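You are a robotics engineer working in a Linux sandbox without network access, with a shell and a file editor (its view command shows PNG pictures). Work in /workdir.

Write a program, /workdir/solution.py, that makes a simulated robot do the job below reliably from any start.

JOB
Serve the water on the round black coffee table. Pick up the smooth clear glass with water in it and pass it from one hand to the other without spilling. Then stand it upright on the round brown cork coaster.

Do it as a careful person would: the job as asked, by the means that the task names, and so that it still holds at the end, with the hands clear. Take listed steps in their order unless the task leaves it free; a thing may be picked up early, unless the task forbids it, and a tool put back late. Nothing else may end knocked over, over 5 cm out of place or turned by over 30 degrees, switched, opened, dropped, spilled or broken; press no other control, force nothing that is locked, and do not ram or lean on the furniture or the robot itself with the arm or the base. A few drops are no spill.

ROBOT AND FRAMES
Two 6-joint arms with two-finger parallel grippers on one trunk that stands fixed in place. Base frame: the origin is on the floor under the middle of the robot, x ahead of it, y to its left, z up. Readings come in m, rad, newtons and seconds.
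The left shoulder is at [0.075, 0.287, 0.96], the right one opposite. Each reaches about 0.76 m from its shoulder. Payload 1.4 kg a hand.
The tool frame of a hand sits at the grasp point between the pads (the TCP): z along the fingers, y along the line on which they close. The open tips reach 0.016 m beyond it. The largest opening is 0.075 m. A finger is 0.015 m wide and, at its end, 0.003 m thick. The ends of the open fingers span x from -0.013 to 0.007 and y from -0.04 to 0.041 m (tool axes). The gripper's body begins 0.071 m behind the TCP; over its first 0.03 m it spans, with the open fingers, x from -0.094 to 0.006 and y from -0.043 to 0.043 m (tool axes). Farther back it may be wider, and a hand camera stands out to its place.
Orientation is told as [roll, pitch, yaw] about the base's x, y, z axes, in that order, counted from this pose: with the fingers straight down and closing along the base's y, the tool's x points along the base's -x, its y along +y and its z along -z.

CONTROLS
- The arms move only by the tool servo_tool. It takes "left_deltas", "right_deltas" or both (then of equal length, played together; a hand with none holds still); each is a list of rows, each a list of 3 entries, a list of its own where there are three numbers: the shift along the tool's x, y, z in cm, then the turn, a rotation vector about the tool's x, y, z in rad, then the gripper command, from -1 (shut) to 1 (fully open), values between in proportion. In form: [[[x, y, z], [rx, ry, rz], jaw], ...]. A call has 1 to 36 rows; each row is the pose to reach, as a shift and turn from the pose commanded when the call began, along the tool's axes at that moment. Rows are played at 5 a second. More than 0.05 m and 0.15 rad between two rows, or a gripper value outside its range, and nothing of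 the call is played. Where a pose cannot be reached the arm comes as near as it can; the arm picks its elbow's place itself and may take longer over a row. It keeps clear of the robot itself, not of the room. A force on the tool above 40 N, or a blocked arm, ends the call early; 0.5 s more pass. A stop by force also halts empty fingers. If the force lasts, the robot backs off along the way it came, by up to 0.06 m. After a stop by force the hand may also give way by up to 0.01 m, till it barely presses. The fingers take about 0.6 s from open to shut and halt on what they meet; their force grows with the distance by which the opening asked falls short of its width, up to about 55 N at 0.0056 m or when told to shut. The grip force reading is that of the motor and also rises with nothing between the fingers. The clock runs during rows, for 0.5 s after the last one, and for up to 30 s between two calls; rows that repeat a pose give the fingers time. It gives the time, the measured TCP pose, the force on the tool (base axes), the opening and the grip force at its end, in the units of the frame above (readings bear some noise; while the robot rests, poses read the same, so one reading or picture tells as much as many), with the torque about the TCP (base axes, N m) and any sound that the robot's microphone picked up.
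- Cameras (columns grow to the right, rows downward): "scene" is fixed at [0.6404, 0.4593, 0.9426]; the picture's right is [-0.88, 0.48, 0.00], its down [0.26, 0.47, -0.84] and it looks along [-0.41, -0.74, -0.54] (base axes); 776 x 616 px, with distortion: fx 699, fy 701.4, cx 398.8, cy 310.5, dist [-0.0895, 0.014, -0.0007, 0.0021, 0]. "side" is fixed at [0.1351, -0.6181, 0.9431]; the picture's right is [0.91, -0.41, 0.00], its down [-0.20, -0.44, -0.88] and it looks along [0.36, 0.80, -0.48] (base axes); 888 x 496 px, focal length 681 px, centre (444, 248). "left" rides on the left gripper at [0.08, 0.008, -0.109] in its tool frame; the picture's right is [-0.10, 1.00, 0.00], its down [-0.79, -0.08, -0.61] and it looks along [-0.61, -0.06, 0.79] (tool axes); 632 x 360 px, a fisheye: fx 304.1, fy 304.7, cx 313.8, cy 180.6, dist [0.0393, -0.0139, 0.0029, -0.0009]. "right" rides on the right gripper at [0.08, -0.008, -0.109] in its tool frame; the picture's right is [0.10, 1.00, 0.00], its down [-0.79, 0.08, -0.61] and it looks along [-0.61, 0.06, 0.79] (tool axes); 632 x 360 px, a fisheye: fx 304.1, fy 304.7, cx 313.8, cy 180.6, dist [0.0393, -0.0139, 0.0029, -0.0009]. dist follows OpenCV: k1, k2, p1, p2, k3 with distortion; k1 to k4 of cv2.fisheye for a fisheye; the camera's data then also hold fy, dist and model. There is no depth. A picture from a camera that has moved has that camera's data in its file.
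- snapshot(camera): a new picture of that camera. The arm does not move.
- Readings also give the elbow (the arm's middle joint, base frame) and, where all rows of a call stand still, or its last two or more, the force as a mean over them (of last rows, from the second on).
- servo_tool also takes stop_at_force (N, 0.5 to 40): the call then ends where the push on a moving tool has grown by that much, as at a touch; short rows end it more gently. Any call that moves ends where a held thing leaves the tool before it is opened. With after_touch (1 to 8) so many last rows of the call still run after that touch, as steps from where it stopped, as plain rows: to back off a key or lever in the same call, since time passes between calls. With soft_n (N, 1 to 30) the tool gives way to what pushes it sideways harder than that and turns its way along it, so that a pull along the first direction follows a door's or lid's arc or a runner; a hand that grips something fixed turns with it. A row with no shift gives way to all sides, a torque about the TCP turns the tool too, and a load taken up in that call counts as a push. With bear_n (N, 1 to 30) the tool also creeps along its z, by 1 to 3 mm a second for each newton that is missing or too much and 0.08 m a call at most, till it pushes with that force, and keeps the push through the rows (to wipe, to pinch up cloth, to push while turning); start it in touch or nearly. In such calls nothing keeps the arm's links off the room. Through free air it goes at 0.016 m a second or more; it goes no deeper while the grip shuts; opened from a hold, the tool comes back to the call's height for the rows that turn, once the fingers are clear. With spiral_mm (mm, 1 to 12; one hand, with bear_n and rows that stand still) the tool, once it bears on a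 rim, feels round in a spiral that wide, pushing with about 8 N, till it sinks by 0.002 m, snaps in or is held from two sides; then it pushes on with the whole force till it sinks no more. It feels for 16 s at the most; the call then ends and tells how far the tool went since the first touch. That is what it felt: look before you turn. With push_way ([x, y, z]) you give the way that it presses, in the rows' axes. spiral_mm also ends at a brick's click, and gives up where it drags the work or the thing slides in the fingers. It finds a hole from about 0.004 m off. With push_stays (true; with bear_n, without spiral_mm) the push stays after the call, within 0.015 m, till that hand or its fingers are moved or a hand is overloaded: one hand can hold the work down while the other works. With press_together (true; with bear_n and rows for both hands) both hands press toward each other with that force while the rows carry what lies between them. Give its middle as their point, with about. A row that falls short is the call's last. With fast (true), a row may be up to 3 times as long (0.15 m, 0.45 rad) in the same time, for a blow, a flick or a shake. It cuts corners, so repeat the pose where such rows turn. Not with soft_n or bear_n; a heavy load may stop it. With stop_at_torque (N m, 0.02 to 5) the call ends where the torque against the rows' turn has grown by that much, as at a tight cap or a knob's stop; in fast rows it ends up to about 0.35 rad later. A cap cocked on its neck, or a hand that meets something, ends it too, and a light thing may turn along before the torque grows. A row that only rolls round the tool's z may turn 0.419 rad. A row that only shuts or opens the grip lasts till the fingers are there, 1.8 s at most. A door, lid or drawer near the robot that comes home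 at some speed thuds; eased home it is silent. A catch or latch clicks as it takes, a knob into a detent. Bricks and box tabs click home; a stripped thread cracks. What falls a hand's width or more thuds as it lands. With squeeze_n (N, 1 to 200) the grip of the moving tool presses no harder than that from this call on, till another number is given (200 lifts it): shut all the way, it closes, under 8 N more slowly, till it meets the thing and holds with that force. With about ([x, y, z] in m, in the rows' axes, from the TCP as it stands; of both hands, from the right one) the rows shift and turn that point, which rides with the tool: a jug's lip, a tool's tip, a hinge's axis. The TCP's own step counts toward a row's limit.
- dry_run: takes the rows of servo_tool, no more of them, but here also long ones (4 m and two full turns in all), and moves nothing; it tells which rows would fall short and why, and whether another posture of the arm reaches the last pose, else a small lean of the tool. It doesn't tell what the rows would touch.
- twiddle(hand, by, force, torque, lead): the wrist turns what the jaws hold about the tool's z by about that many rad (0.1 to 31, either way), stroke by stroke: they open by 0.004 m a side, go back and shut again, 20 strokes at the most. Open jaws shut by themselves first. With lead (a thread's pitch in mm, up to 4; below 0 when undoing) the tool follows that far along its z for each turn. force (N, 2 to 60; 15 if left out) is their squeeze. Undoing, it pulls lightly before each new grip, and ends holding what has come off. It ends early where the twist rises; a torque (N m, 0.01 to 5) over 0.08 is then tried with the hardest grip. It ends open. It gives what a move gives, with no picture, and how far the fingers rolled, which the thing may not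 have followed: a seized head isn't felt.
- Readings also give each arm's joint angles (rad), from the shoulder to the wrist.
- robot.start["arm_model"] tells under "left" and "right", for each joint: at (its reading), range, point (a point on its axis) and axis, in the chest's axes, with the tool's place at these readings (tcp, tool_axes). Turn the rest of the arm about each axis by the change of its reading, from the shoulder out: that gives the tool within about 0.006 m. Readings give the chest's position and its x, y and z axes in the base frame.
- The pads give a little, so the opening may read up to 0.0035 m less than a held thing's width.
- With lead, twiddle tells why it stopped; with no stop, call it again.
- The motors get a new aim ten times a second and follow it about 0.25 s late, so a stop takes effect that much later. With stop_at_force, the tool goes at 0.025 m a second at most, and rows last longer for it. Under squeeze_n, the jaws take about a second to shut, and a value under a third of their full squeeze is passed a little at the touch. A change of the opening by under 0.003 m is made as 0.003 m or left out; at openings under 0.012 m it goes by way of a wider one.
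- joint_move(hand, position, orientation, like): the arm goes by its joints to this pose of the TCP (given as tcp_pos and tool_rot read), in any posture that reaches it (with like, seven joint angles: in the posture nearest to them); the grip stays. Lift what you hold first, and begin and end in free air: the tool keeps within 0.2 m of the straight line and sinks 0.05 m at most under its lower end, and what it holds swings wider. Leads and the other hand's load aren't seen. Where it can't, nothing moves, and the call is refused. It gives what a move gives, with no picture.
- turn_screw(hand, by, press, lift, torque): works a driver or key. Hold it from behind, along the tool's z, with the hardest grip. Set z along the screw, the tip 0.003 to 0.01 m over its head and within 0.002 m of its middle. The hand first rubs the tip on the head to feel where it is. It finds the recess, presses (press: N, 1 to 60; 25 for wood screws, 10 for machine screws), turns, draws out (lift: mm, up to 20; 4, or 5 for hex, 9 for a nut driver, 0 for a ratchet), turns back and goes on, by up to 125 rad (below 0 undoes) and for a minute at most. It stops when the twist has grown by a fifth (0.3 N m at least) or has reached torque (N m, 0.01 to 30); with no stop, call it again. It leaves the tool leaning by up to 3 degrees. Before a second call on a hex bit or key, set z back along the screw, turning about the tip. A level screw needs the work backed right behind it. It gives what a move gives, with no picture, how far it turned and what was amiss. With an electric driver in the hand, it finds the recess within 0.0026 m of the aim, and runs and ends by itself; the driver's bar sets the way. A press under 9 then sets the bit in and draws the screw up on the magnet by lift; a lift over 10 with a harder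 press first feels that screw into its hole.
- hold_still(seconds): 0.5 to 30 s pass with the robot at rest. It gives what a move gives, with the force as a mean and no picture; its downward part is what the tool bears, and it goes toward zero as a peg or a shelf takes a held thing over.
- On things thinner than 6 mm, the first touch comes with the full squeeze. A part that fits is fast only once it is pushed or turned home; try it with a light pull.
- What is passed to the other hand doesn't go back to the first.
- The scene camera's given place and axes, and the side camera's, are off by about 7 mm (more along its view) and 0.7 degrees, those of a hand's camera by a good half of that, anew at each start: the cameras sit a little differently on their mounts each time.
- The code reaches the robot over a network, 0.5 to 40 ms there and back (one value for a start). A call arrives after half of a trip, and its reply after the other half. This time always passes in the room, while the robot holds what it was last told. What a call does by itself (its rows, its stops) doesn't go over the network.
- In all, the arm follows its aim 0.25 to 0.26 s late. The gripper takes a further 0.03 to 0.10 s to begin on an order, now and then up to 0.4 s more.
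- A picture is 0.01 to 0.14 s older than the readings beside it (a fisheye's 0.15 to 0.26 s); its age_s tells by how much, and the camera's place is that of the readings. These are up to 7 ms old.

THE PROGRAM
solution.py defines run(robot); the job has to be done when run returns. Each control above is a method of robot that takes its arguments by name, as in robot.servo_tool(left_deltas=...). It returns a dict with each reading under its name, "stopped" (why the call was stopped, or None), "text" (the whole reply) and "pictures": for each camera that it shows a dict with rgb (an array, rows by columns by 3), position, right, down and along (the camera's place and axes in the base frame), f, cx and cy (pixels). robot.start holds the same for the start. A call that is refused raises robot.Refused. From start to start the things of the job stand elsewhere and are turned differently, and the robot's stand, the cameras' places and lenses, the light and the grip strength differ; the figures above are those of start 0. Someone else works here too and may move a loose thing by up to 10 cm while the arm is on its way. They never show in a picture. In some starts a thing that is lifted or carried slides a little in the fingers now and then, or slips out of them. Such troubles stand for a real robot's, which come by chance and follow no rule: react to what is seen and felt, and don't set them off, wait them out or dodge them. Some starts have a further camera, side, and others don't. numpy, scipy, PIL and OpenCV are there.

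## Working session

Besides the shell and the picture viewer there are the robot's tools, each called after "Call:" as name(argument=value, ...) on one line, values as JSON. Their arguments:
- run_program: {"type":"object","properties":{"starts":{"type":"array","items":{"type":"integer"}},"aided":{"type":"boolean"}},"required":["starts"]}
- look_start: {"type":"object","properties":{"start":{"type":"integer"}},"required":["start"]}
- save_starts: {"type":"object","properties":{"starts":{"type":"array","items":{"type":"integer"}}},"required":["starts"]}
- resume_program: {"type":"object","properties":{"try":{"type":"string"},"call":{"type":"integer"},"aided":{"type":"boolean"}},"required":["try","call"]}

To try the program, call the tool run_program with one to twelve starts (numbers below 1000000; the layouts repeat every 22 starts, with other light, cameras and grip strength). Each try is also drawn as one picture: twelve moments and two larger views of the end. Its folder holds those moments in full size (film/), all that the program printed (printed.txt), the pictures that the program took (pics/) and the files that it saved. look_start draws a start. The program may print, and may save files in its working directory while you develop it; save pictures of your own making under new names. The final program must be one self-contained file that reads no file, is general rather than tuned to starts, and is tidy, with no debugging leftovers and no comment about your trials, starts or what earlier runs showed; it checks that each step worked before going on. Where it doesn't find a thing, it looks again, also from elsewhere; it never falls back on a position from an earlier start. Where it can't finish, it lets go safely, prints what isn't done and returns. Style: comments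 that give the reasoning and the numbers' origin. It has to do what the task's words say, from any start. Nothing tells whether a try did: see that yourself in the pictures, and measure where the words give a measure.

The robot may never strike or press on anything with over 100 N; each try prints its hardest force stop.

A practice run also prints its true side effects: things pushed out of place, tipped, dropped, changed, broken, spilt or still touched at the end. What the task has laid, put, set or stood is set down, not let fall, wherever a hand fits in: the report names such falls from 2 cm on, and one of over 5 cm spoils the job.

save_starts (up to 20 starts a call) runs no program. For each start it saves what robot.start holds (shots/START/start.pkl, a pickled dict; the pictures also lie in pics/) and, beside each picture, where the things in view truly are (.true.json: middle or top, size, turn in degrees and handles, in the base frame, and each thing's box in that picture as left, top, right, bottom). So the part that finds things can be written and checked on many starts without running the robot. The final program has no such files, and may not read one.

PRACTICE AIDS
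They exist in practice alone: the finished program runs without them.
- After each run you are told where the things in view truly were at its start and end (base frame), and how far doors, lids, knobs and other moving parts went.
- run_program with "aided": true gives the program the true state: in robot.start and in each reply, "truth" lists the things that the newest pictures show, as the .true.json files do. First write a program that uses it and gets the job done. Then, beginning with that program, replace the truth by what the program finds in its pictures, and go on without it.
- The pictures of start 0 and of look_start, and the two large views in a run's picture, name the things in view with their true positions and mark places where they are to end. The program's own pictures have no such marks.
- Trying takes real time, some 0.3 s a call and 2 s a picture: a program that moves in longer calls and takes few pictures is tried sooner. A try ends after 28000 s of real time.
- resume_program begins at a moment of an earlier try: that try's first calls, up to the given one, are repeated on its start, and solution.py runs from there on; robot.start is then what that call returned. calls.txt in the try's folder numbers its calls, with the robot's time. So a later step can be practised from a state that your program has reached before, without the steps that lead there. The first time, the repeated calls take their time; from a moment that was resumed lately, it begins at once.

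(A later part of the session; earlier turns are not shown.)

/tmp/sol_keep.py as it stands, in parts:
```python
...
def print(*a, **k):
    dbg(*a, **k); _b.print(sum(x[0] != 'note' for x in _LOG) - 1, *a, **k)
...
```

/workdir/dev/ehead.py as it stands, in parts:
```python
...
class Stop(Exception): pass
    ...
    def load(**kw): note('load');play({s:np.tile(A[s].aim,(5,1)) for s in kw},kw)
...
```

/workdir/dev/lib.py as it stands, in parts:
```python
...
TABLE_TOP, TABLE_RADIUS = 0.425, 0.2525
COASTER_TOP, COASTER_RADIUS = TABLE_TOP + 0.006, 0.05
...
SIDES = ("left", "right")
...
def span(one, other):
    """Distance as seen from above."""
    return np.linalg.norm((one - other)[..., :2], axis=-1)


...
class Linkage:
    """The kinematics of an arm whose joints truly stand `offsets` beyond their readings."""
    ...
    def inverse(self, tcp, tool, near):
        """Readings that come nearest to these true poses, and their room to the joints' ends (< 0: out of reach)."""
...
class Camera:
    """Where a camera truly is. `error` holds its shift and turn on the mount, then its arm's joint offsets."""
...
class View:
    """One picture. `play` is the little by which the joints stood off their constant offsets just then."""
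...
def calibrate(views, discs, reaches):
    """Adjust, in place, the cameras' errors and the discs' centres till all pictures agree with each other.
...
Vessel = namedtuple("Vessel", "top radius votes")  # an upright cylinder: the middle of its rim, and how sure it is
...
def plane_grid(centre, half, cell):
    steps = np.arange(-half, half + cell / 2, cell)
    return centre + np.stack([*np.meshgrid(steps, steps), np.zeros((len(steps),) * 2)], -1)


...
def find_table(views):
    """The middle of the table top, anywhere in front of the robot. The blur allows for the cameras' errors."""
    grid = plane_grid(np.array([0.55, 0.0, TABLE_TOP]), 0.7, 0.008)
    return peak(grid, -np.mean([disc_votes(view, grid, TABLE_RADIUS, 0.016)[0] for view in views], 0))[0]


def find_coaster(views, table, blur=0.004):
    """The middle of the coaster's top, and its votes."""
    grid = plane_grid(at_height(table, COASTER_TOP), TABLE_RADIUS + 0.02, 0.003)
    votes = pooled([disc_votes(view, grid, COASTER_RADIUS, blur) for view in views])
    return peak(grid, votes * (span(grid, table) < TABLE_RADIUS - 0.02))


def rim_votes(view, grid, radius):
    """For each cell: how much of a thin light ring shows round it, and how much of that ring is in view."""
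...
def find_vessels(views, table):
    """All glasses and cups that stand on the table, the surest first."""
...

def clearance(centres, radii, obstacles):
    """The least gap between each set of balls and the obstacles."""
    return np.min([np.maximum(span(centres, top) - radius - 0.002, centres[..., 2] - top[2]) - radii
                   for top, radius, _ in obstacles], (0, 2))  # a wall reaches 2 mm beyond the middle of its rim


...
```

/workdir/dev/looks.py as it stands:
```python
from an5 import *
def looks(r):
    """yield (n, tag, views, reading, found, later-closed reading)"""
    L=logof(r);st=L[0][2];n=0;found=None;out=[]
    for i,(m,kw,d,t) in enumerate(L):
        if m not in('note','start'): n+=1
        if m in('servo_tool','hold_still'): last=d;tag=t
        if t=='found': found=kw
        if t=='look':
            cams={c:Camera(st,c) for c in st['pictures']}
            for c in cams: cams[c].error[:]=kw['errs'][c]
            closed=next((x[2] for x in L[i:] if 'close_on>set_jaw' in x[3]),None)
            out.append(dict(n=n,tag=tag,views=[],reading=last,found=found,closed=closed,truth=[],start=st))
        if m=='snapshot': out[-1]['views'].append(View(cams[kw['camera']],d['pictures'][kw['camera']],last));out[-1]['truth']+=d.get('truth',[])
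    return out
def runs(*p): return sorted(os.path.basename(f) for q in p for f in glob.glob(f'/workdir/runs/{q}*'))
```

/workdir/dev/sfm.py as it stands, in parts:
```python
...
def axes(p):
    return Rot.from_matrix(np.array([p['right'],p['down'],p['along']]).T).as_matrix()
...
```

Call:
run_program(starts=[336,337,338,339,340,341,342,343,344,345,346,347])

```text
start 336: the program ran to its end; ended at 169 s after 161 calls; force stops 0; side effects: none; picture: runs/031_start336/film.png
truly, at the start (base frame, m): used clear glass middle [0.46, -0.198, 0.484], turned 93.0 degrees; coaster middle [0.488, -0.007, 0.428], turned 45.0 degrees; used paper cup middle [0.611, 0.033, 0.464], turned 10.0 degrees; used amber glass middle [0.655, -0.232, 0.486], turned 45.0 degrees; used smoked glass middle [0.746, -0.008, 0.486], turned 45.0 degrees
truly, at the end (base frame, m): used clear glass middle [0.49, -0.007, 0.49], turned 103.0 degrees; coaster middle [0.488, -0.008, 0.428], turned 45.0 degrees; used paper cup middle [0.611, 0.033, 0.464], turned 10.0 degrees; used amber glass middle [0.655, -0.232, 0.486], turned 45.0 degrees; used smoked glass middle [0.746, -0.008, 0.486], turned 45.0 degrees; used paper cup middle [0.743, -0.11, 0.464], turned 165.0 degrees; round coffee table middle [0.61, -0.101, 0.212], turned 45.0 degrees
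Done: the glass was passed from hand to hand and stands on the coaster.

start 337: the program ran to its end; ended at 174 s after 161 calls; force stops 0; side effects: none; picture: runs/031_start337/film.png
truly, at the start (base frame, m): used clear glass middle [0.563, -0.15, 0.484], turned 148.0 degrees; coaster middle [0.492, 0.038, 0.428], turned -123.0 degrees; used paper cup middle [0.661, 0.124, 0.464], turned 10.0 degrees
truly, at the end (base frame, m): used clear glass middle [0.493, 0.039, 0.49], turned 164.0 degrees; coaster middle [0.492, 0.038, 0.428], turned -123.0 degrees; used paper cup middle [0.661, 0.124, 0.464], turned 10.0 degrees; used amber glass middle [0.705, -0.141, 0.486], turned 45.0 degrees; used smoked glass middle [0.796, 0.083, 0.486], turned 45.0 degrees
Done: the glass was passed from hand to hand and stands on the coaster.

start 338: the program ran to its end; ended at 158 s after 143 calls; force stops 0; side effects: none; picture: runs/031_start338/film.png
truly, at the start (base frame, m): used clear glass middle [0.442, -0.12, 0.484], turned -21.0 degrees; coaster middle [0.504, 0.052, 0.428], turned -45.0 degrees; used amber glass middle [0.613, -0.119, 0.486], turned 45.0 degrees; used paper cup middle [0.569, 0.146, 0.464], turned 10.0 degrees; used paper cup middle [0.701, 0.003, 0.464], turned 165.0 degrees; used smoked glass middle [0.704, 0.104, 0.486], turned 45.0 degrees
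truly, at the end (base frame, m): used clear glass middle [0.5, 0.057, 0.49], turned -53.0 degrees; coaster middle [0.504, 0.051, 0.428], turned -45.0 degrees; used paper cup middle [0.569, 0.146, 0.464], turned 10.0 degrees; used amber glass middle [0.613, -0.119, 0.486], turned 45.0 degrees; used smoked glass middle [0.704, 0.104, 0.486], turned 45.0 degrees; used paper cup middle [0.701, 0.003, 0.464], turned 165.0 degrees
Done: the glass was passed from hand to hand and stands on the coaster.

start 339: the program ran to its end; ended at 220 s after 206 calls; force stops 0; side effects: none; picture: runs/031_start339/film.png
truly, at the start (base frame, m): used clear glass middle [0.47, -0.092, 0.484], turned -37.0 degrees; coaster middle [0.526, 0.026, 0.428], turned 45.0 degrees; used paper cup middle [0.649, 0.067, 0.464], turned 10.0 degrees; used amber glass middle [0.692, -0.198, 0.486], turned 45.0 degrees
truly, at the end (base frame, m): used clear glass middle [0.532, 0.027, 0.49], turned -44.0 degrees; coaster middle [0.526, 0.025, 0.428], turned 45.0 degrees; used paper cup middle [0.649, 0.067, 0.464], turned 10.0 degrees; used amber glass middle [0.692, -0.198, 0.486], turned 45.0 degrees; used smoked glass middle [0.783, 0.025, 0.486], turned 45.0 degrees; used paper cup middle [0.78, -0.077, 0.464], turned 165.0 degrees; round coffee table middle [0.648, -0.068, 0.212], turned 45.0 degrees
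Setback: the glass has slid in the right hand.
Done: the glass was passed from hand to hand and stands on the coaster.

start 340: the program ran to its end; ended at 160 s after 149 calls; force stops 0; side effects: none; picture: runs/031_start340/film.png
truly, at the start (base frame, m): used clear glass middle [0.376, -0.01, 0.484], turned 155.0 degrees; coaster middle [0.47, 0.085, 0.428], turned 48.0 degrees; used amber glass middle [0.587, -0.093, 0.486], turned 45.0 degrees; used paper cup middle [0.543, 0.172, 0.464], turned 10.0 degrees; used paper cup middle [0.675, 0.029, 0.464], turned 165.0 degrees; used smoked glass middle [0.678, 0.13, 0.486], turned 45.0 degrees; round coffee table middle [0.542, 0.037, 0.212], turned 45.0 degrees
truly, at the end (base frame, m): used clear glass middle [0.466, 0.089, 0.49], turned 88.0 degrees; coaster middle [0.47, 0.084, 0.428], turned 48.0 degrees; used paper cup middle [0.543, 0.172, 0.464], turned 10.0 degrees; used amber glass middle [0.587, -0.093, 0.486], turned 45.0 degrees; used smoked glass middle [0.678, 0.13, 0.486], turned 45.0 degrees; used paper cup middle [0.675, 0.029, 0.464], turned 165.0 degrees; round coffee table middle [0.542, 0.037, 0.212], turned 45.0 degrees
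Done: the glass was passed from hand to hand and stands on the coaster.

start 341: the program ran to its end; ended at 152 s after 143 calls; force stops 0; side effects: none; picture: runs/031_start341/film.png
truly, at the start (base frame, m): used clear glass middle [0.496, -0.032, 0.484], turned -134.0 degrees; coaster middle [0.434, 0.074, 0.428], turned 133.0 degrees; used paper cup middle [0.606, 0.143, 0.464], turned 10.0 degrees; used amber glass middle [0.65, -0.122, 0.486], turned 45.0 degrees; used smoked glass middle [0.741, 0.101, 0.486], turned 45.0 degrees; used paper cup middle [0.738, 0.0, 0.464], turned 165.0 degrees; round coffee table middle [0.605, 0.008, 0.212], turned 45.0 degrees
truly, at the end (base frame, m): used clear glass middle [0.431, 0.076, 0.49], turned -133.0 degrees; coaster middle [0.435, 0.073, 0.428], turned 133.0 degrees; used paper cup middle [0.606, 0.143, 0.464], turned 10.0 degrees; used amber glass middle [0.65, -0.122, 0.486], turned 45.0 degrees; used smoked glass middle [0.741, 0.101, 0.486], turned 45.0 degrees; used paper cup middle [0.738, 0.0, 0.464], turned 165.0 degrees
Done: the glass was passed from hand to hand and stands on the coaster.

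start 342: the program ran to its end; ended at 156 s after 149 calls; force stops 0; side effects: none; picture: runs/031_start342/film.png
truly, at the start (base frame, m): used clear glass middle [0.57, -0.058, 0.484], turned -89.0 degrees; coaster middle [0.463, 0.039, 0.428], turned 9.0 degrees; used paper cup middle [0.506, 0.156, 0.464], turned 55.0 degrees; used smoked glass middle [0.631, 0.222, 0.486], turned 90.0 degrees; used paper cup middle [0.701, 0.148, 0.464], turned -150.0 degrees
truly, at the end (base frame, m): used clear glass middle [0.46, 0.04, 0.49], turned -86.0 degrees; coaster middle [0.463, 0.039, 0.428], turned 9.0 degrees; used paper cup middle [0.506, 0.156, 0.464], turned 55.0 degrees; used smoked glass middle [0.631, 0.222, 0.486], turned 90.0 degrees; used paper cup middle [0.701, 0.148, 0.464], turned -150.0 degrees; used amber glass middle [0.725, 0.0, 0.486], turned 90.0 degrees; round coffee table middle [0.601, 0.06, 0.212], turned 90.0 degrees
Done: the glass was passed from hand to hand and stands on the coaster.

start 343: the program ran to its end; ended at 150 s after 143 calls; force stops 0; side effects: none; picture: runs/031_start343/film.png
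truly, at the start (base frame, m): used clear glass middle [0.397, 0.12, 0.484], turned 40.0 degrees; coaster middle [0.367, 0.244, 0.428], turned -142.0 degrees; used paper cup middle [0.492, 0.294, 0.464], turned 10.0 degrees; used amber glass middle [0.536, 0.028, 0.486], turned 45.0 degrees; used smoked glass middle [0.627, 0.252, 0.486], turned 45.0 degrees; used paper cup middle [0.624, 0.15, 0.464], turned 165.0 degrees
truly, at the end (base frame, m): used clear glass middle [0.366, 0.243, 0.49], turned 35.0 degrees; coaster middle [0.368, 0.244, 0.428], turned -142.0 degrees; used paper cup middle [0.492, 0.294, 0.464], turned 10.0 degrees; used amber glass middle [0.536, 0.028, 0.486], turned 45.0 degrees; used smoked glass middle [0.627, 0.252, 0.486], turned 45.0 degrees; used paper cup middle [0.624, 0.15, 0.464], turned 165.0 degrees; round coffee table middle [0.491, 0.159, 0.212], turned 45.0 degrees
Done: the glass was passed from hand to hand and stands on the coaster.

start 344: the program ran to its end; ended at 272 s after 240 calls; force stops 0; side effects: none; picture: runs/031_start344/film.png
truly, at the start (base frame, m): used clear glass middle [0.576, -0.004, 0.484], turned -90.0 degrees; coaster middle [0.42, 0.051, 0.428], turned 48.0 degrees; used paper cup middle [0.596, 0.132, 0.464], turned 10.0 degrees; used amber glass middle [0.639, -0.133, 0.486], turned 45.0 degrees; used smoked glass middle [0.73, 0.091, 0.486], turned 45.0 degrees; used paper cup middle [0.727, -0.011, 0.464], turned 165.0 degrees
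truly, at the end (base frame, m): used clear glass middle [0.421, 0.052, 0.49], turned -78.0 degrees; coaster middle [0.42, 0.051, 0.428], turned 48.0 degrees; used paper cup middle [0.596, 0.132, 0.464], turned 10.0 degrees; used amber glass middle [0.639, -0.133, 0.486], turned 45.0 degrees; used smoked glass middle [0.73, 0.091, 0.486], turned 45.0 degrees; used paper cup middle [0.727, -0.011, 0.464], turned 165.0 degrees; round coffee table middle [0.595, -0.002, 0.212], turned 45.0 degrees
Setback: something on the table has been moved.
Done: the glass was passed from hand to hand and stands on the coaster.

start 345: the program ran to its end; ended at 169 s after 149 calls; force stops 0; side effects: none; picture: runs/031_start345/film.png
truly, at the start (base frame, m): used clear glass middle [0.494, -0.226, 0.484], turned 84.0 degrees; coaster middle [0.419, 0.035, 0.428], turned -41.0 degrees; used paper cup middle [0.579, 0.066, 0.464], turned 10.0 degrees; used smoked glass middle [0.713, 0.024, 0.486], turned 45.0 degrees; used amber glass middle [0.622, -0.199, 0.486], turned 45.0 degrees; used paper cup middle [0.71, -0.077, 0.464], turned 165.0 degrees; round coffee table middle [0.578, -0.069, 0.212], turned 45.0 degrees
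truly, at the end (base frame, m): used clear glass middle [0.42, 0.033, 0.49], turned 77.0 degrees; coaster middle [0.42, 0.034, 0.428], turned -40.0 degrees; used paper cup middle [0.579, 0.066, 0.464], turned 10.0 degrees; used amber glass middle [0.622, -0.199, 0.486], turned 45.0 degrees; used smoked glass middle [0.713, 0.024, 0.486], turned 45.0 degrees; used paper cup middle [0.71, -0.077, 0.464], turned 165.0 degrees; round coffee table middle [0.578, -0.069, 0.212], turned 45.0 degrees
Done: the glass was passed from hand to hand and stands on the coaster.

start 346: the program ran to its end; ended at 159 s after 149 calls; force stops 0; side effects: none; picture: runs/031_start346/film.png
truly, at the start (base frame, m): used clear glass middle [0.615, -0.091, 0.484], turned 130.0 degrees; coaster middle [0.503, 0.069, 0.428], turned -142.0 degrees; used paper cup middle [0.684, 0.15, 0.464], turned 10.0 degrees; used amber glass middle [0.728, -0.115, 0.486], turned 45.0 degrees
truly, at the end (base frame, m): used clear glass middle [0.502, 0.069, 0.49], turned 160.0 degrees; coaster middle [0.504, 0.069, 0.428], turned -142.0 degrees; used paper cup middle [0.684, 0.15, 0.464], turned 10.0 degrees; used amber glass middle [0.728, -0.115, 0.486], turned 45.0 degrees; used smoked glass middle [0.818, 0.109, 0.486], turned 45.0 degrees
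Done: the glass was passed from hand to hand and stands on the coaster.

start 347: the program ran to its end; ended at 155 s after 143 calls; force stops 0; side effects: none; picture: runs/031_start347/film.png
truly, at the start (base frame, m): used clear glass middle [0.375, -0.036, 0.484], turned -155.0 degrees; coaster middle [0.503, 0.034, 0.428], turned -38.0 degrees; used amber glass middle [0.595, -0.101, 0.486], turned 45.0 degrees; used paper cup middle [0.551, 0.164, 0.464], turned 10.0 degrees; used paper cup middle [0.683, 0.021, 0.464], turned 165.0 degrees; used smoked glass middle [0.686, 0.123, 0.486], turned 45.0 degrees; round coffee table middle [0.55, 0.03, 0.212], turned 45.0 degrees
truly, at the end (base frame, m): used clear glass middle [0.505, 0.038, 0.49], turned -177.0 degrees; coaster middle [0.504, 0.033, 0.428], turned -38.0 degrees; used paper cup middle [0.551, 0.164, 0.464], turned 10.0 degrees; used amber glass middle [0.595, -0.101, 0.486], turned 45.0 degrees; used smoked glass middle [0.686, 0.123, 0.486], turned 45.0 degrees; used paper cup middle [0.683, 0.021, 0.464], turned 165.0 degrees; round coffee table middle [0.55, 0.03, 0.212], turned 45.0 degrees
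Done: the glass was passed from hand to hand and stands on the coaster.
```

View /workdir/runs/031_start344/film.png

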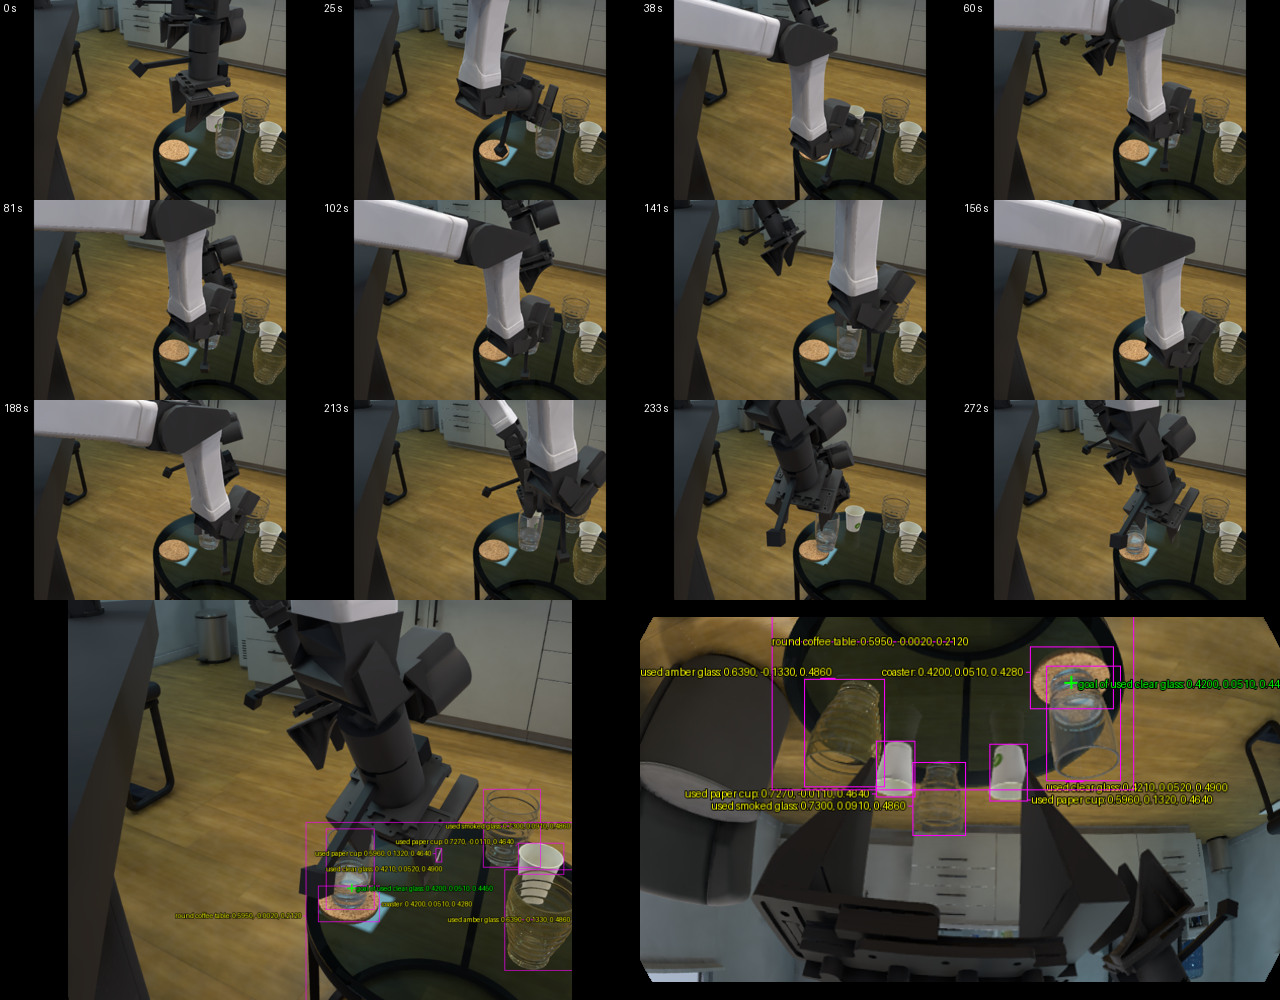

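```bash
cd /workdir/runs/031_start344; awk '{printf "%s:%s:%s ", $1,$2,substr($4,1,4)} END{print ""}' calls.txt; ls pics | grep png | tr '\n' ' '; cat pics/000_left.json; ls pics | grep json | sed -n 60p | xargs -I{} cat pics/{}
```

```text
1:2.6:serv 2:3.6:hold 3:3.7:snap 4:3.7:snap 5:3.8:snap 6:3.8:snap 7:7.0:serv 8:8.0:hold 9:8.0:snap 10:8.0:snap 11:10.2:serv 12:11.2:hold 13:11.2:snap 14:11.3:snap 15:13.8:serv 16:14.8:hold 17:14.8:snap 18:14.9:snap 19:23.8:serv 20:24.8:hold 21:24.8:snap 22:24.9:snap 23:24.9:snap 24:24.9:snap 25:29.7:serv 26:30.7:hold 27:30.7:snap 28:30.8:snap 29:30.8:snap 30:30.8:snap 31:35.5:serv 32:36.4:serv 33:37.4:serv 34:38.4:hold 35:38.4:snap 36:38.5:snap 37:38.5:snap 38:38.5:snap 39:41.4:serv 40:42.3:serv 41:43.2:serv 42:46.4:serv 43:47.9:serv 44:49.4:serv 45:51.6:serv 46:52.5:serv 47:53.4:serv 48:54.4:hold 49:54.5:snap 50:54.5:snap 51:54.5:snap 52:54.6:snap 53:60.3:serv 54:61.3:hold 55:61.4:snap 56:61.4:snap 57:61.5:snap 58:61.5:snap 59:64.6:serv 60:65.5:serv 61:68.9:serv 62:71.0:serv 63:71.9:serv 64:72.9:serv 65:73.9:hold 66:73.9:snap 67:74.0:snap 68:74.0:snap 69:74.0:snap 70:76.8:serv 71:81.4:serv 72:83.1:serv 73:84.1:hold 74:84.2:snap 75:84.2:snap 76:84.2:snap 77:84.3:snap 78:86.1:serv 79:87.6:serv 80:92.4:serv 81:93.9:serv 82:94.9:hold 83:95.0:snap 84:95.0:snap 85:95.0:snap 86:95.1:snap 87:98.1:serv 88:99.6:serv 89:102.1:serv 90:103.1:serv 91:104.0:serv 92:105.7:serv 93:107.3:serv 94:108.2:serv 95:109.5:serv 96:113.2:serv 97:115.8:serv 98:119.7:serv 99:120.7:hold 100:120.7:snap 101:120.8:snap 102:120.8:snap 103:120.9:snap 104:124.0:serv 105:125.0:hold 106:125.1:snap 107:125.1:snap 108:127.5:serv 109:128.5:hold 110:128.5:snap 111:128.5:snap 112:131.1:serv 113:132.1:hold 114:132.1:snap 115:132.2:snap 116:141.1:serv 117:142.1:hold 118:142.1:snap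 119:142.2:snap 120:142.2:snap 121:142.2:snap 122:146.9:serv 123:147.9:hold 124:147.9:snap 125:148.0:snap 126:148.0:snap 127:148.1:snap 128:152.8:serv 129:153.8:serv 130:154.7:serv 131:155.7:hold 132:155.7:snap 133:155.8:snap 134:155.8:snap 135:155.8:snap 136:159.4:serv 137:160.3:serv 138:161.2:serv 139:164.4:serv 140:165.9:serv 141:167.4:serv 142:169.6:serv 143:170.5:serv 144:171.4:serv 145:172.4:hold 146:172.5:snap 147:172.5:snap 148:172.6:snap 149:172.6:snap 150:177.3:serv 151:178.4:hold 152:178.4:snap 153:178.4:snap 154:178.5:snap 155:178.5:snap 156:181.8:serv 157:182.7:serv 158:185.9:serv 159:188.0:serv 160:188.9:serv 161:189.8:serv 162:190.9:hold 163:190.9:snap 164:190.9:snap 165:191.0:snap 166:191.0:snap 167:194.4:serv 168:198.9:serv 169:200.5:serv 170:201.5:hold 171:201.5:snap 172:201.6:snap 173:201.6:snap 174:201.6:snap 175:204.1:serv 176:205.0:serv 177:207.2:serv 178:210.9:serv 179:213.4:serv 180:216.2:serv 181:217.1:serv 182:218.0:serv 183:219.1:hold 184:219.1:snap 185:219.1:snap 186:219.2:snap 187:219.2:snap 188:222.3:serv 189:223.3:hold 190:223.3:snap 191:223.4:snap 192:223.4:snap 193:223.5:snap 194:226.9:serv 195:228.0:hold 196:228.0:snap 197:228.0:snap 198:228.1:snap 199:228.1:snap 200:231.6:serv 201:232.6:hold 202:232.6:snap 203:232.7:snap 204:232.7:snap 205:232.8:snap 206:235.7:serv 207:236.7:hold 208:236.7:snap 209:236.8:snap 210:236.8:snap 211:236.8:snap 212:240.5:serv 213:241.7:serv 214:243.0:serv 215:243.9:serv 216:244.8:serv 217:246.6:serv 218:248.1:serv 219:249.0:serv 220:250.5:serv 221:255.1:serv 222:256.6:serv 223:259.4:serv 224:260.4:hold 225:260.4:snap 226:260.4:snap 227:260.5:snap 228:260.5:snap 229:263.7:serv 230:264.7:hold 231:264.7:snap 232:264.8:snap 233:266.9:serv 234:267.9:hold 235:268.0:snap 236:268.0:snap 237:270.5:serv 238:271.6:hold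 239:271.6:snap 240:271.6:snap 
000_left.png 000_right.png 000_scene.png 000_side.png 003_scene.png 004_right.png 005_left.png 006_side.png 009_left.png 010_right.png 014_left.png 015_right.png 018_left.png 019_right.png 023_scene.png 024_right.png 025_left.png 026_side.png 030_scene.png 031_right.png 032_left.png 033_side.png 039_scene.png 040_right.png 041_left.png 042_side.png 055_scene.png 056_right.png 057_left.png 058_side.png 062_scene.png 063_right.png 064_left.png 065_side.png 074_scene.png 075_right.png 076_left.png 077_side.png 083_scene.png 084_right.png 085_left.png 086_side.png 093_scene.png 094_right.png 095_left.png 096_side.png 113_scene.png 114_right.png 115_left.png 116_side.png 119_left.png 120_right.png 124_left.png 125_right.png 128_left.png 129_right.png 133_scene.png 134_right.png 135_left.png 136_side.png 139_scene.png 140_right.png 141_left.png 142_side.png 148_scene.png 149_right.png 150_left.png 151_side.png 163_scene.png 164_right.png 165_left.png 166_side.png 169_scene.png 170_right.png 171_left.png 172_side.png 181_scene.png 182_right.png 183_left.png 184_side.png 190_scene.png 191_right.png 192_left.png 193_side.png 204_scene.png 205_right.png 206_left.png 207_side.png 210_scene.png 211_right.png 212_left.png 213_side.png 216_scene.png 217_right.png 218_left.png 219_side.png 222_scene.png 223_right.png 224_left.png 225_side.png 228_scene.png 229_right.png 230_left.png 231_side.png 246_scene.png 247_right.png 248_left.png 249_side.png 252_left.png 253_right.png 256_left.png 257_right.png 260_left.png 261_right.png {"position": [0.3597, 0.2435, 0.8442], "right": [0.0987, 0.9951, 0.0044], "down": [0.7786, -0.0801, 0.6224], "along": [0.6197, -0.058, -0.7827], "f": 304.1, "cx": 313.8, "cy": 180.6, "fy": 304.7, "dist": [0.0393, -0.0139, 0.0029,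 -0.0009], "model": "fisheye", "age_s": 0.24}{"position": [1.2295, 0.4298, 1.1679], "right": [-0.4245, 0.9054, 0.0], "down": [0.467, 0.2189, -0.8567], "along": [-0.7757, -0.3636, -0.5158], "f": 681.4, "cx": 444.0, "cy": 248.0, "age_s": 0.021}
```

```bash
cd /workdir/runs/031_start344/pics && python - <<'E'
import cv2, numpy as np
ims=[cv2.imread(f) for f in ['083_scene.png','086_side.png','084_right.png','085_left.png']]
W=760
ims=[cv2.resize(i,(W,int(i.shape[0]*W/i.shape[1]))) for i in ims]
def row(a,b):
    h=max(a.shape[0],b.shape[0]); o=np.zeros((h,2*W,3),np.uint8); o[:a.shape[0],:W]=a; o[:b.shape[0],W:]=b; return o
cv2.imwrite('/tmp/alarm344.png',np.vstack([row(*ims[:2]),row(*ims[2:])]))
E
cd /workdir/dev; cat ds.py mkds.py; ls /tmp/ds | wc -l; ls -d ../runs/02[5-8]_*/log.pkl | wc -l; df -h /workdir | tail -1
```

```text
from looks import *
import lib
lib.dbg=lambda *a,**k:None
def items(r):
    st,out=pickle.load(open(f'/tmp/ds/{r}.pkl','rb'))
    for o in out:
        cams={c:Camera(st,c) for c in st['pictures']}
        for c in cams: cams[c].error[:]=o['errs'][c]
        o['views']=[View(cams[c],p,o['reading']) for c,p in o['pics'].items()]
        h=Hand(cams[o['side']],st);h.joints=read_joints(o['reading'],o['side'])
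        h.grip=min([SIDE_GRIP]+PINCHES[h.side],key=lambda g:np.abs(g.tool-o['grip'][1]).sum());h.hold=replace(h.grip,offset=o['hold'][0],tool=o['hold'][1])
        o['hand']=h;o['pinch']=h.grip is not SIDE_GRIP
        p,R=h.pose();o['rel']=h.grip.tool@R.T@(o['truth']['centre']+o['off']-p);o['slide']=o['rel']-o['ref']
        o['own']=next(v for v in o['views'] if v.camera.name==o['side'])
        yield o
def allruns(*p): return sorted(os.path.basename(f)[:-4] for q in (p or ['']) for f in glob.glob(f'/tmp/ds/{q}*.pkl'))
# data set of all looks at a held glass, with the true slide
from looks import *
from multiprocessing import Pool
def f(r):
    try: L=logof(r)
    except Exception as e: return r,0
    st=L[0][2]
    if 'truth' not in st: return r,0
    n=0;out=[];grips={};ref={};cur=None;off=None
    for m,kw,d,t in L:
        if m not in('note','start'): n+=1
        if m in('servo_tool','hold_still'): last=d;tag=t
        if t=='found': F=kw;off=at_height(kw['C']-(tr(last,'coaster') or tr(st,'coaster'))['centre'],0)
        if t=='state':
            S=kw
            for s in SIDES:
                if not kw[s]['hold']: grips.pop(s,None);ref.pop(s,None)
                elif s not in grips: grips[s]=kw[s]['hold']
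                if s in grips and s not in ref and 'set_jaw' in tag and tr(last):
                    p,R,_=Linkage(st,s,kw[s]['err'][6:]).forward(read_joints(last,s));ref[s]=grips[s][1]@R.T@(tr(last)['centre']+off-p)
        if t=='look':
            cur=None
            s=max(SIDES,key=lambda s:S[s]['load'])
            if S[s]['load'] and s in ref and last[s+'_gripper_width']>.0012 and tr(last):
                cur=dict(run=r,n=n,tag=tag,side=s,grip=grips[s],hold=S[s]['hold'],both=len(grips)>1,errs=kw['errs'],pics={},reading={k:v for k,v in last.items() if k!='pictures'},off=off,ref=ref[s],truth=tr(last),found=F);out.append(cur)
        if m=='snapshot' and cur:
            cur['pics'][kw['camera']]=d['pictures'][kw['camera']]
            cur['truth']=tr(d) or cur['truth']
    pickle.dump((st,out),open(f'/tmp/ds/{r}.pkl','wb'))
    return r,len(out)
if __name__=='__main__':
    with Pool(2) as p: print(p.map(f,runs(*sys.argv[1:])))
76
48
/dev/vda        252G   25G   58G  30% /
```

View /tmp/alarm344.png

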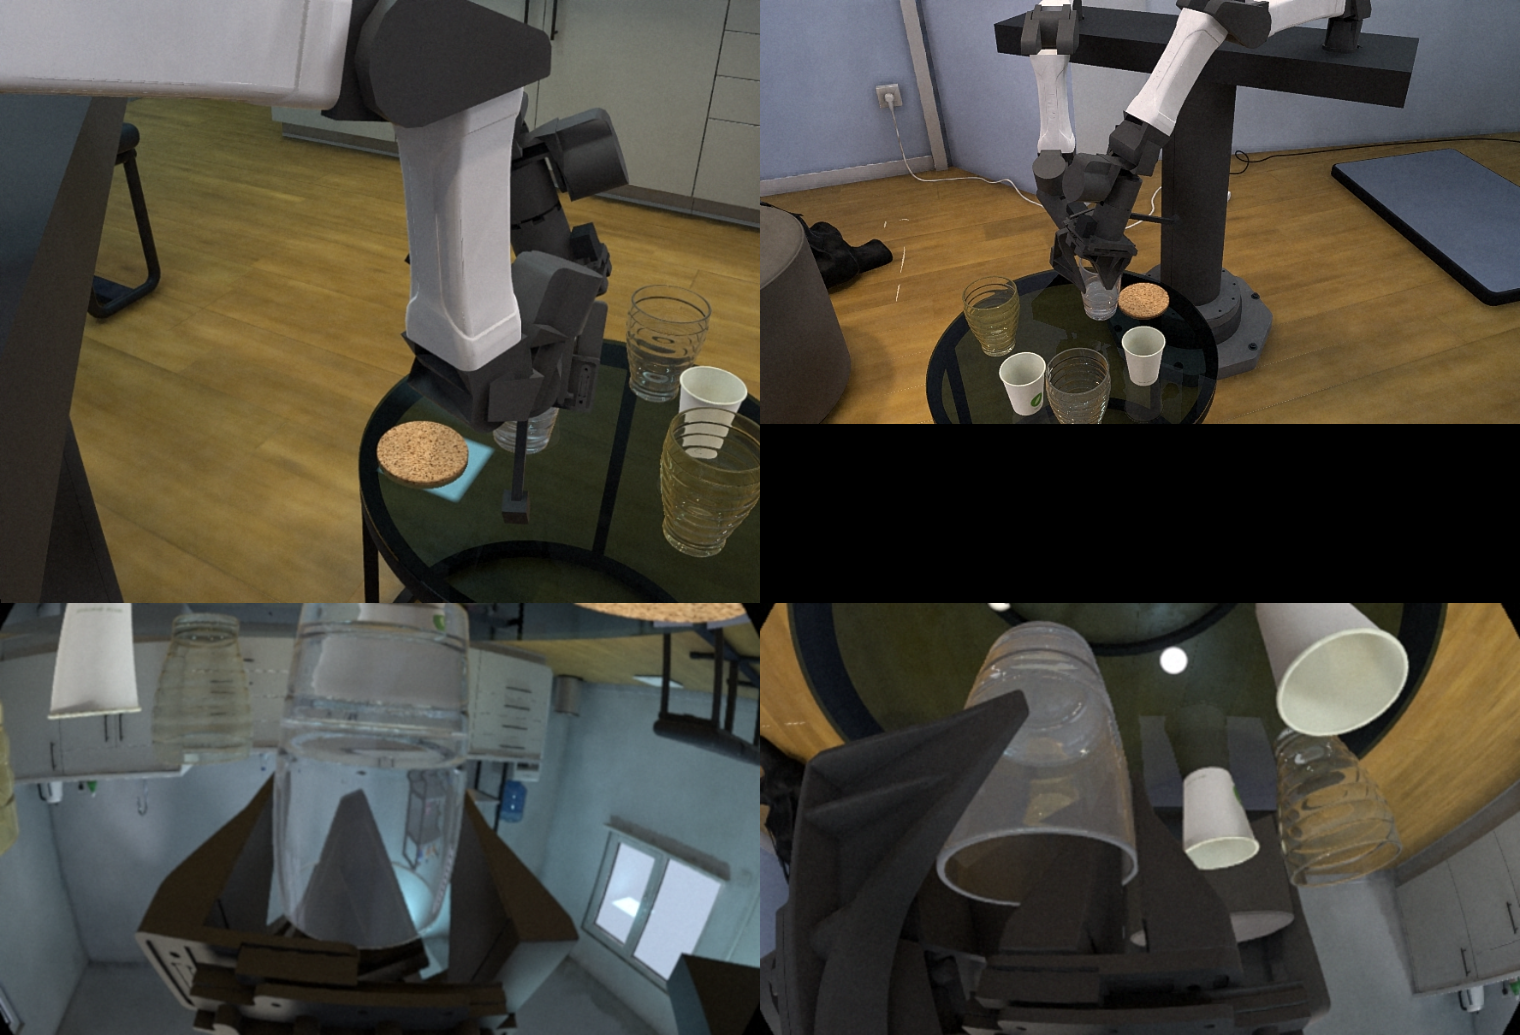

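Call:
save_starts(starts=[344])

```text
shots/344: start.pkl, pics/000_scene.true.json, pics/000_right.true.json, pics/000_left.true.json, pics/000_side.true.json
```

```bash
cd /workdir/dev; cat looks.py; ls
```

```text
from an5 import *
def looks(r):
    """yield (n, tag, views, reading, found, later-closed reading)"""
    L=logof(r);st=L[0][2];n=0;found=None;out=[]
    for i,(m,kw,d,t) in enumerate(L):
        if m not in('note','start'): n+=1
        if m in('servo_tool','hold_still'): last=d;tag=t
        if t=='found': found=kw
        if t=='look':
            cams={c:Camera(st,c) for c in st['pictures']}
            for c in cams: cams[c].error[:]=kw['errs'][c]
            closed=next((x[2] for x in L[i:] if 'close_on>set_jaw' in x[3]),None)
            out.append(dict(n=n,tag=tag,views=[],reading=last,found=found,closed=closed,truth=[],start=st))
        if m=='snapshot': out[-1]['views'].append(View(cams[kw['camera']],d['pictures'][kw['camera']],last));out[-1]['truth']+=d.get('truth',[])
    return out
def runs(*p): return sorted(os.path.basename(f) for q in p for f in glob.glob(f'/workdir/runs/{q}*'))
an1.py
an2.py
an3.py
an4.py
an5.py
an6.py
an7.py
an8.py
build.sh
common.py
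ds.py
e1.py
e10.py
e2.py
e3.py
e4.py
e5.py
e6.py
e7.py
e8.py
e9.py
edit.py
ehead.py
explib.py
final_a.py
fit_err.py
fit_finger.py
kin.py
lib.py
lib_old.py
looks.py
mkds.py
mkinj.py
p1_base.py
p2_rims.py
p3_fit.py
p4_hand.py
p5_job.py
pr.py
sfm.py
sh4.py
sheet.py
shows.py
shows2.py
shows3.py
t_both.py
t_cal.py
t_cal2.py
t_cal3.py
t_coast.py
t_cube.py
t_dry.py
t_dry2.py
t_elbow.py
t_fit.py
t_fit2.py
t_fk.py
t_h.py
t_h2.py
t_h3.py
t_lat.py
t_lat2.py
t_m2.py
t_m3.py
t_mix.py
t_mix2.py
t_mock.py
t_moved.py
t_obs.py
t_own.py
t_p16.py
t_plan.py
t_plan2.py
t_pm.py
t_rim.py
t_x.py
t_y.py
t_z.py
txt.py
v1
v2
wrap.py
```

```bash
cd /workdir/dev; cat > t_344.py <<'E'
import lib, pickle, json, glob, os
from lib import *
from PIL import Image
lib.dbg=lambda *a,**k:None
st=pickle.load(open('/workdir/shots/344/start.pkl','rb'))
cams={c:Camera(st,c) for c in st['pictures']}
nom={s:Linkage(st,s,np.zeros(6)) for s in SIDES}
for l in nom.values(): l.low,l.high=l.ends+[[-.02],[.02]]
D='/workdir/runs/031_start344/pics/'
def view(f):
    name=f.split('_')[1]
    d=json.load(open(D+f+'.json')) if os.path.exists(D+f+'.json') else dict(st['pictures'][name])
    d['rgb']=np.array(Image.open(D+f+'.png').convert('RGB'))
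    rd={}
    if name in SIDES:
        c=cams[name]
        ax=Rotation.from_matrix(np.array([d['right'],d['down'],d['along']]).T).as_matrix()
        tool=ax@c.axes.T;tcp=np.array(d['position'])-tool@c.position
        q,room=nom[name].inverse(tcp,tool,nom[name].home)
        rd={f'{name}_joint angles':np.insert(q,2,0),f'{name}_gripper_width':.075}
    return View(cams[name],d,rd)
views=[view(f) for f in '003_scene 004_right 005_left 006_side 009_left 010_right 014_left 015_right 018_left 019_right'.split()]
T=find_table(views);discs=[(T,TABLE_RADIUS,False)];calibrate(views,discs,(40,20))
discs.append((find_coaster(views,T,blur=.009)[0],COASTER_RADIUS,True));calibrate(views,discs,(16,8,4,3))
show=lambda vs:[(v.top.round(3).tolist(),v.radius,round(float(v.votes),2)) for v in vs]
if __name__=='__main__':
    print(T,show(find_vessels(views,T)))
    for fs in ('083_scene 084_right 085_left 086_side','074_scene 075_right 076_left 077_side'):
        V=[view(f) for f in fs.split()]
        vs=find_vessels(V,T)
        for v in vs:
            g=plane_grid(v.top,.06,.0015);m=len(g)//2
            print(show([v]),[(w.camera.name,*(round(float(a[m,m]),2) for a in rim_votes(w,g,v.radius))) for w in V])
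        print([w.position.round(3) for w in V])
E
python t_344.py
```

```text
[0.58849957 0.00195116 0.42499998] [([0.569, -0.001, 0.543], 0.0347, 0.58), ([0.721, -0.005, 0.503], 0.0315, 0.47), ([0.587, 0.136, 0.503], 0.0315, 0.46), ([0.635, -0.128, 0.547], 0.0445, 0.39), ([0.721, 0.098, 0.547], 0.0445, 0.17)]
[([0.724, -0.007, 0.503], 0.0315, 0.37)] [('scene', 0.42, 1.0), ('right', 0.11, 1.0), ('left', 0.43, 1.0), ('side', 0.53, 1.0)]
[([0.587, 0.134, 0.503], 0.0315, 0.29)] [('scene', 0.07, 1.0), ('right', 0.09, 1.0), ('left', 0.45, 1.0), ('side', 0.54, 1.0)]
[([0.635, -0.131, 0.547], 0.0445, 0.28)] [('scene', 0.31, 0.75), ('right', 0.01, 0.14), ('left', -0.0, 1.0), ('side', 0.49, 1.0)]
[([0.368, -0.085, 0.547], 0.0445, 0.27)] [('scene', 0.43, 1.0), ('right', 0.03, 0.06), ('left', 0.02, 0.23), ('side', 0.16, 1.0)]
[([0.725, 0.094, 0.547], 0.0445, 0.26)] [('scene', 0.12, 1.0), ('right', 0.02, 1.0), ('left', 0.24, 1.0), ('side', 0.66, 1.0)]
[([0.358, 0.026, 0.549], 0.0347, 0.18)] [('scene', 0.01, 1.0), ('right', 0.02, 0.59), ('left', -0.0, -0.0), ('side', 0.43, 1.0)]
[array([ 0.223, -0.558,  0.982]), array([ 0.451, -0.108,  0.501]), array([0.437, 0.116, 0.623]), array([1.225, 0.429, 1.167])]
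[([0.724, -0.007, 0.503], 0.0315, 0.37)] [('scene', 0.41, 1.0), ('right', 0.17, 1.0), ('left', 0.37, 1.0), ('side', 0.53, 1.0)]
[([0.635, -0.131, 0.547], 0.0445, 0.29)] [('scene', 0.31, 0.75), ('right', 0.02, 0.19), ('left', 0.04, 1.0), ('side', 0.48, 1.0)]
[([0.589, 0.134, 0.503], 0.0315, 0.28)] [('scene', 0.0, 1.0), ('right', 0.03, 1.0), ('left', 0.47, 0.7), ('side', 0.55, 1.0)]
[([0.725, 0.094, 0.547], 0.0445, 0.27)] [('scene', 0.11, 1.0), ('right', 0.01, 1.0), ('left', 0.28, 1.0), ('side', 0.66, 1.0)]
[([0.377, -0.083, 0.547], 0.0445, 0.2)] [('scene', 0.46, 1.0), ('right', 0.01, 0.09), ('left', 0.0, 0.48), ('side', 0.04, 1.0)]
[array([ 0.223, -0.558,  0.982]), array([ 0.453, -0.107,  0.502]), array([0.436, 0.111, 0.682]), array([1.225, 0.429, 1.167])]
```

```bash
cd /workdir/dev; cat > t_ph.py <<'E'
from looks import *
import lib
lib.dbg=lambda *a,**k:None
from multiprocessing import Pool
cv2.setNumThreads(1)
def f(r):
    out=[]
    try: LL=looks(r)
    except Exception as e: return out
    for l in LL:
        if not l['found'] or 'survey' in l['tag']: continue
        V=l['views'];F=l['found']
        obs=[Vessel(*o) for o in F['obstacles']]
        t=[x for x in l['truth'] if 'clear' in x['name']]
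        if not t: continue
        g=np.array(t[0]['centre'])
        for v in find_vessels(V,F['T']):
            if not .07<span(v.top,g)<.25: continue
            real=any(span(v.top,o.top)<=.02 for o in obs)
            G=plane_grid(v.top,.06,.0015);m=len(G)//2
            out.append((r,l['n'],real,float(v.votes),v.top.round(3).tolist(),v.radius,[(w.camera.name,*(round(float(a[m,m]),2) for a in rim_votes(w,G,v.radius))) for w in V]))
        out.append((r,l['n'],None,sum(.07<span(o.top,g)<.25 for o in obs)))
    return out
if __name__=='__main__':
    with Pool(2) as p: R=sum(p.map(f,runs('026','027','028')),[])
    pickle.dump(R,open('/tmp/ph.pkl','wb'))
    print('looks',sum(x[2] is None for x in R),'near real',sum(x[3] for x in R if x[2] is None),'found',sum(x[2] is True for x in R),'sure',sum(x[2] is True and x[3]>.25 for x in R))
    for x in sorted((x for x in R if x[2] is False),key=lambda x:-x[3])[:25]: print(x)
E
time python t_ph.py
```

```text
looks 591 near real 1269 found 1144 sure 962
('027_start5', 77, False, 0.2492319941520691, [0.332, -0.177, 0.549], 0.0347, [('scene', 0.15, 1.0), ('right', 0.0, 0.0), ('left', 0.08, 0.3), ('side', 0.37, 1.0)])
('026_start269', 109, False, 0.2422480434179306, [0.338, -0.114, 0.549], 0.0347, [('scene', 0.39, 1.0), ('right', 0.0, 0.08), ('left', 0.04, 1.0), ('side', 0.31, 1.0)])
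('027_start3', 92, False, 0.23599636554718018, [0.608, -0.153, 0.547], 0.0445, [('scene', -0.01, 0.29), ('right', 0.4, 1.0), ('left', -0.04, 1.0), ('side', 0.42, 1.0)])
('026_start18', 48, False, 0.22462455928325653, [0.291, -0.172, 0.547], 0.0445, [('scene', 0.03, 1.0), ('right', 0.02, 0.75), ('left', 0.64, 1.0), ('side', 0.14, 1.0)])
('027_start10', 92, False, 0.22128190100193024, [0.532, 0.113, 0.547], 0.0445, [('scene', -0.02, 1.0), ('right', 0.09, 1.0), ('left', 0.07, 1.0), ('side', 0.75, 1.0)])
('026_start5', 148, False, 0.22075441479682922, [0.33, -0.166, 0.543], 0.0347, [('scene', 0.2, 1.0), ('right', 0.0, 0.0), ('left', 0.0, -0.0), ('side', 0.34, 1.0)])
('026_start5', 129, False, 0.21401534974575043, [0.643, -0.145, 0.549], 0.0347, [('scene', 0.23, 1.0), ('right', 0.0, 0.0), ('left', 0.06, 1.0), ('side', 0.35, 1.0)])
('027_start10', 48, False, 0.21113444864749908, [0.532, 0.113, 0.547], 0.0445, [('scene', -0.02, 1.0), ('right', 0.08, 1.0), ('left', 0.03, 1.0), ('side', 0.75, 1.0)])
('028_start217', 109, False, 0.21068522334098816, [0.629, -0.01, 0.547], 0.0445, [('scene', 0.05, 1.0), ('right', 0.06, 0.92), ('left', 0.68, 1.0), ('side', 0.04, 1.0)])
('026_start5', 123, False, 0.2102973461151123, [0.643, -0.145, 0.549], 0.0347, [('scene', 0.24, 1.0), ('right', 0.04, 0.22), ('left', 0.05, 1.0), ('side', 0.36, 1.0)])
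('026_start269', 134, False, 0.20999078452587128, [0.603, -0.109, 0.543], 0.0347, [('scene', 0.07, 0.77), ('right', -0.0, -0.0), ('left', 0.3, 1.0), ('side', 0.22, 1.0)])
('028_start5', 209, False, 0.20998676121234894, [0.33, -0.169, 0.549], 0.0347, [('scene', 0.13, 1.0), ('right', 0.0, 0.0), ('left', 0.05, 0.35), ('side', 0.33, 1.0)])
('026_start3', 79, False, 0.20755772292613983, [0.731, 0.081, 0.547], 0.0445, [('scene', 0.0, 0.0), ('right', 0.02, 1.0), ('left', 0.56, 1.0), ('side', 0.04, 1.0)])
('028_start14', 60, False, 0.20739491283893585, [0.588, -0.039, 0.547], 0.0445, [('scene', 0.1, 1.0), ('right', 0.04, 1.0), ('left', 0.67, 1.0), ('side', 0.02, 1.0)])
('028_start209', 92, False, 0.207371786236763, [0.458, 0.184, 0.549], 0.0347, [('scene', 0.03, 1.0), ('right', 0.04, 1.0), ('left', -0.0, -0.0), ('side', 0.55, 1.0)])
('026_start5', 167, False, 0.2055882066488266, [0.334, -0.175, 0.549], 0.0347, [('scene', 0.01, 1.0), ('right', 0.13, 0.65), ('left', 0.0, 0.0), ('side', 0.41, 1.0)])
('027_start10', 86, False, 0.20531152188777924, [0.532, 0.113, 0.547], 0.0445, [('scene', -0.03, 1.0), ('right', 0.09, 1.0), ('left', 0.02, 1.0), ('side', 0.75, 1.0)])
('028_start5', 236, False, 0.2049388885498047, [0.331, -0.169, 0.549], 0.0347, [('scene', 0.14, 1.0), ('right', 0.0, 0.38), ('left', 0.0, -0.0), ('side', 0.35, 1.0)])
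('026_start6', 48, False, 0.20463460683822632, [0.506, -0.272, 0.547], 0.0445, [('scene', 0.06, 0.75), ('right', 0.02, 0.93), ('left', 0.6, 1.0), ('side', 0.07, 1.0)])
('027_start3', 60, False, 0.20277220010757446, [0.576, -0.068, 0.547], 0.0445, [('scene', 0.03, 0.55), ('right', 0.16, 1.0), ('left', 0.46, 1.0), ('side', 0.08, 1.0)])
('028_start14', 54, False, 0.2023511379957199, [0.591, -0.039, 0.547], 0.0445, [('scene', 0.14, 1.0), ('right', 0.1, 1.0), ('left', 0.57, 1.0), ('side', -0.0, 1.0)])
('027_start10', 54, False, 0.20012816786766052, [0.532, 0.113, 0.547], 0.0445, [('scene', 0.0, 1.0), ('right', 0.08, 1.0), ('left', -0.04, 1.0), ('side', 0.76, 1.0)])
('026_start5', 140, False, 0.19984889030456543, [0.643, -0.145, 0.549], 0.0347, [('scene', 0.22, 1.0), ('right', -0.0, -0.0), ('left', 0.03, 1.0), ('side', 0.35, 1.0)])
('027_start269', 60, False, 0.19969281554222107, [0.64, -0.159, 0.549], 0.0347, [('scene', -0.01, 0.25), ('right', 0.05, 0.19), ('left', 0.08, 1.0), ('side', 0.36, 1.0)])
('027_start223', 126, False, 0.1990034431219101, [0.355, -0.042, 0.543], 0.0347, [('scene', 0.36, 1.0), ('right', 0.03, 0.42), ('left', 0.0, 0.0), ('side', 0.09, 1.0)])
real	5m4.718s
user	9m11.464s
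sys	0m18.599s
```

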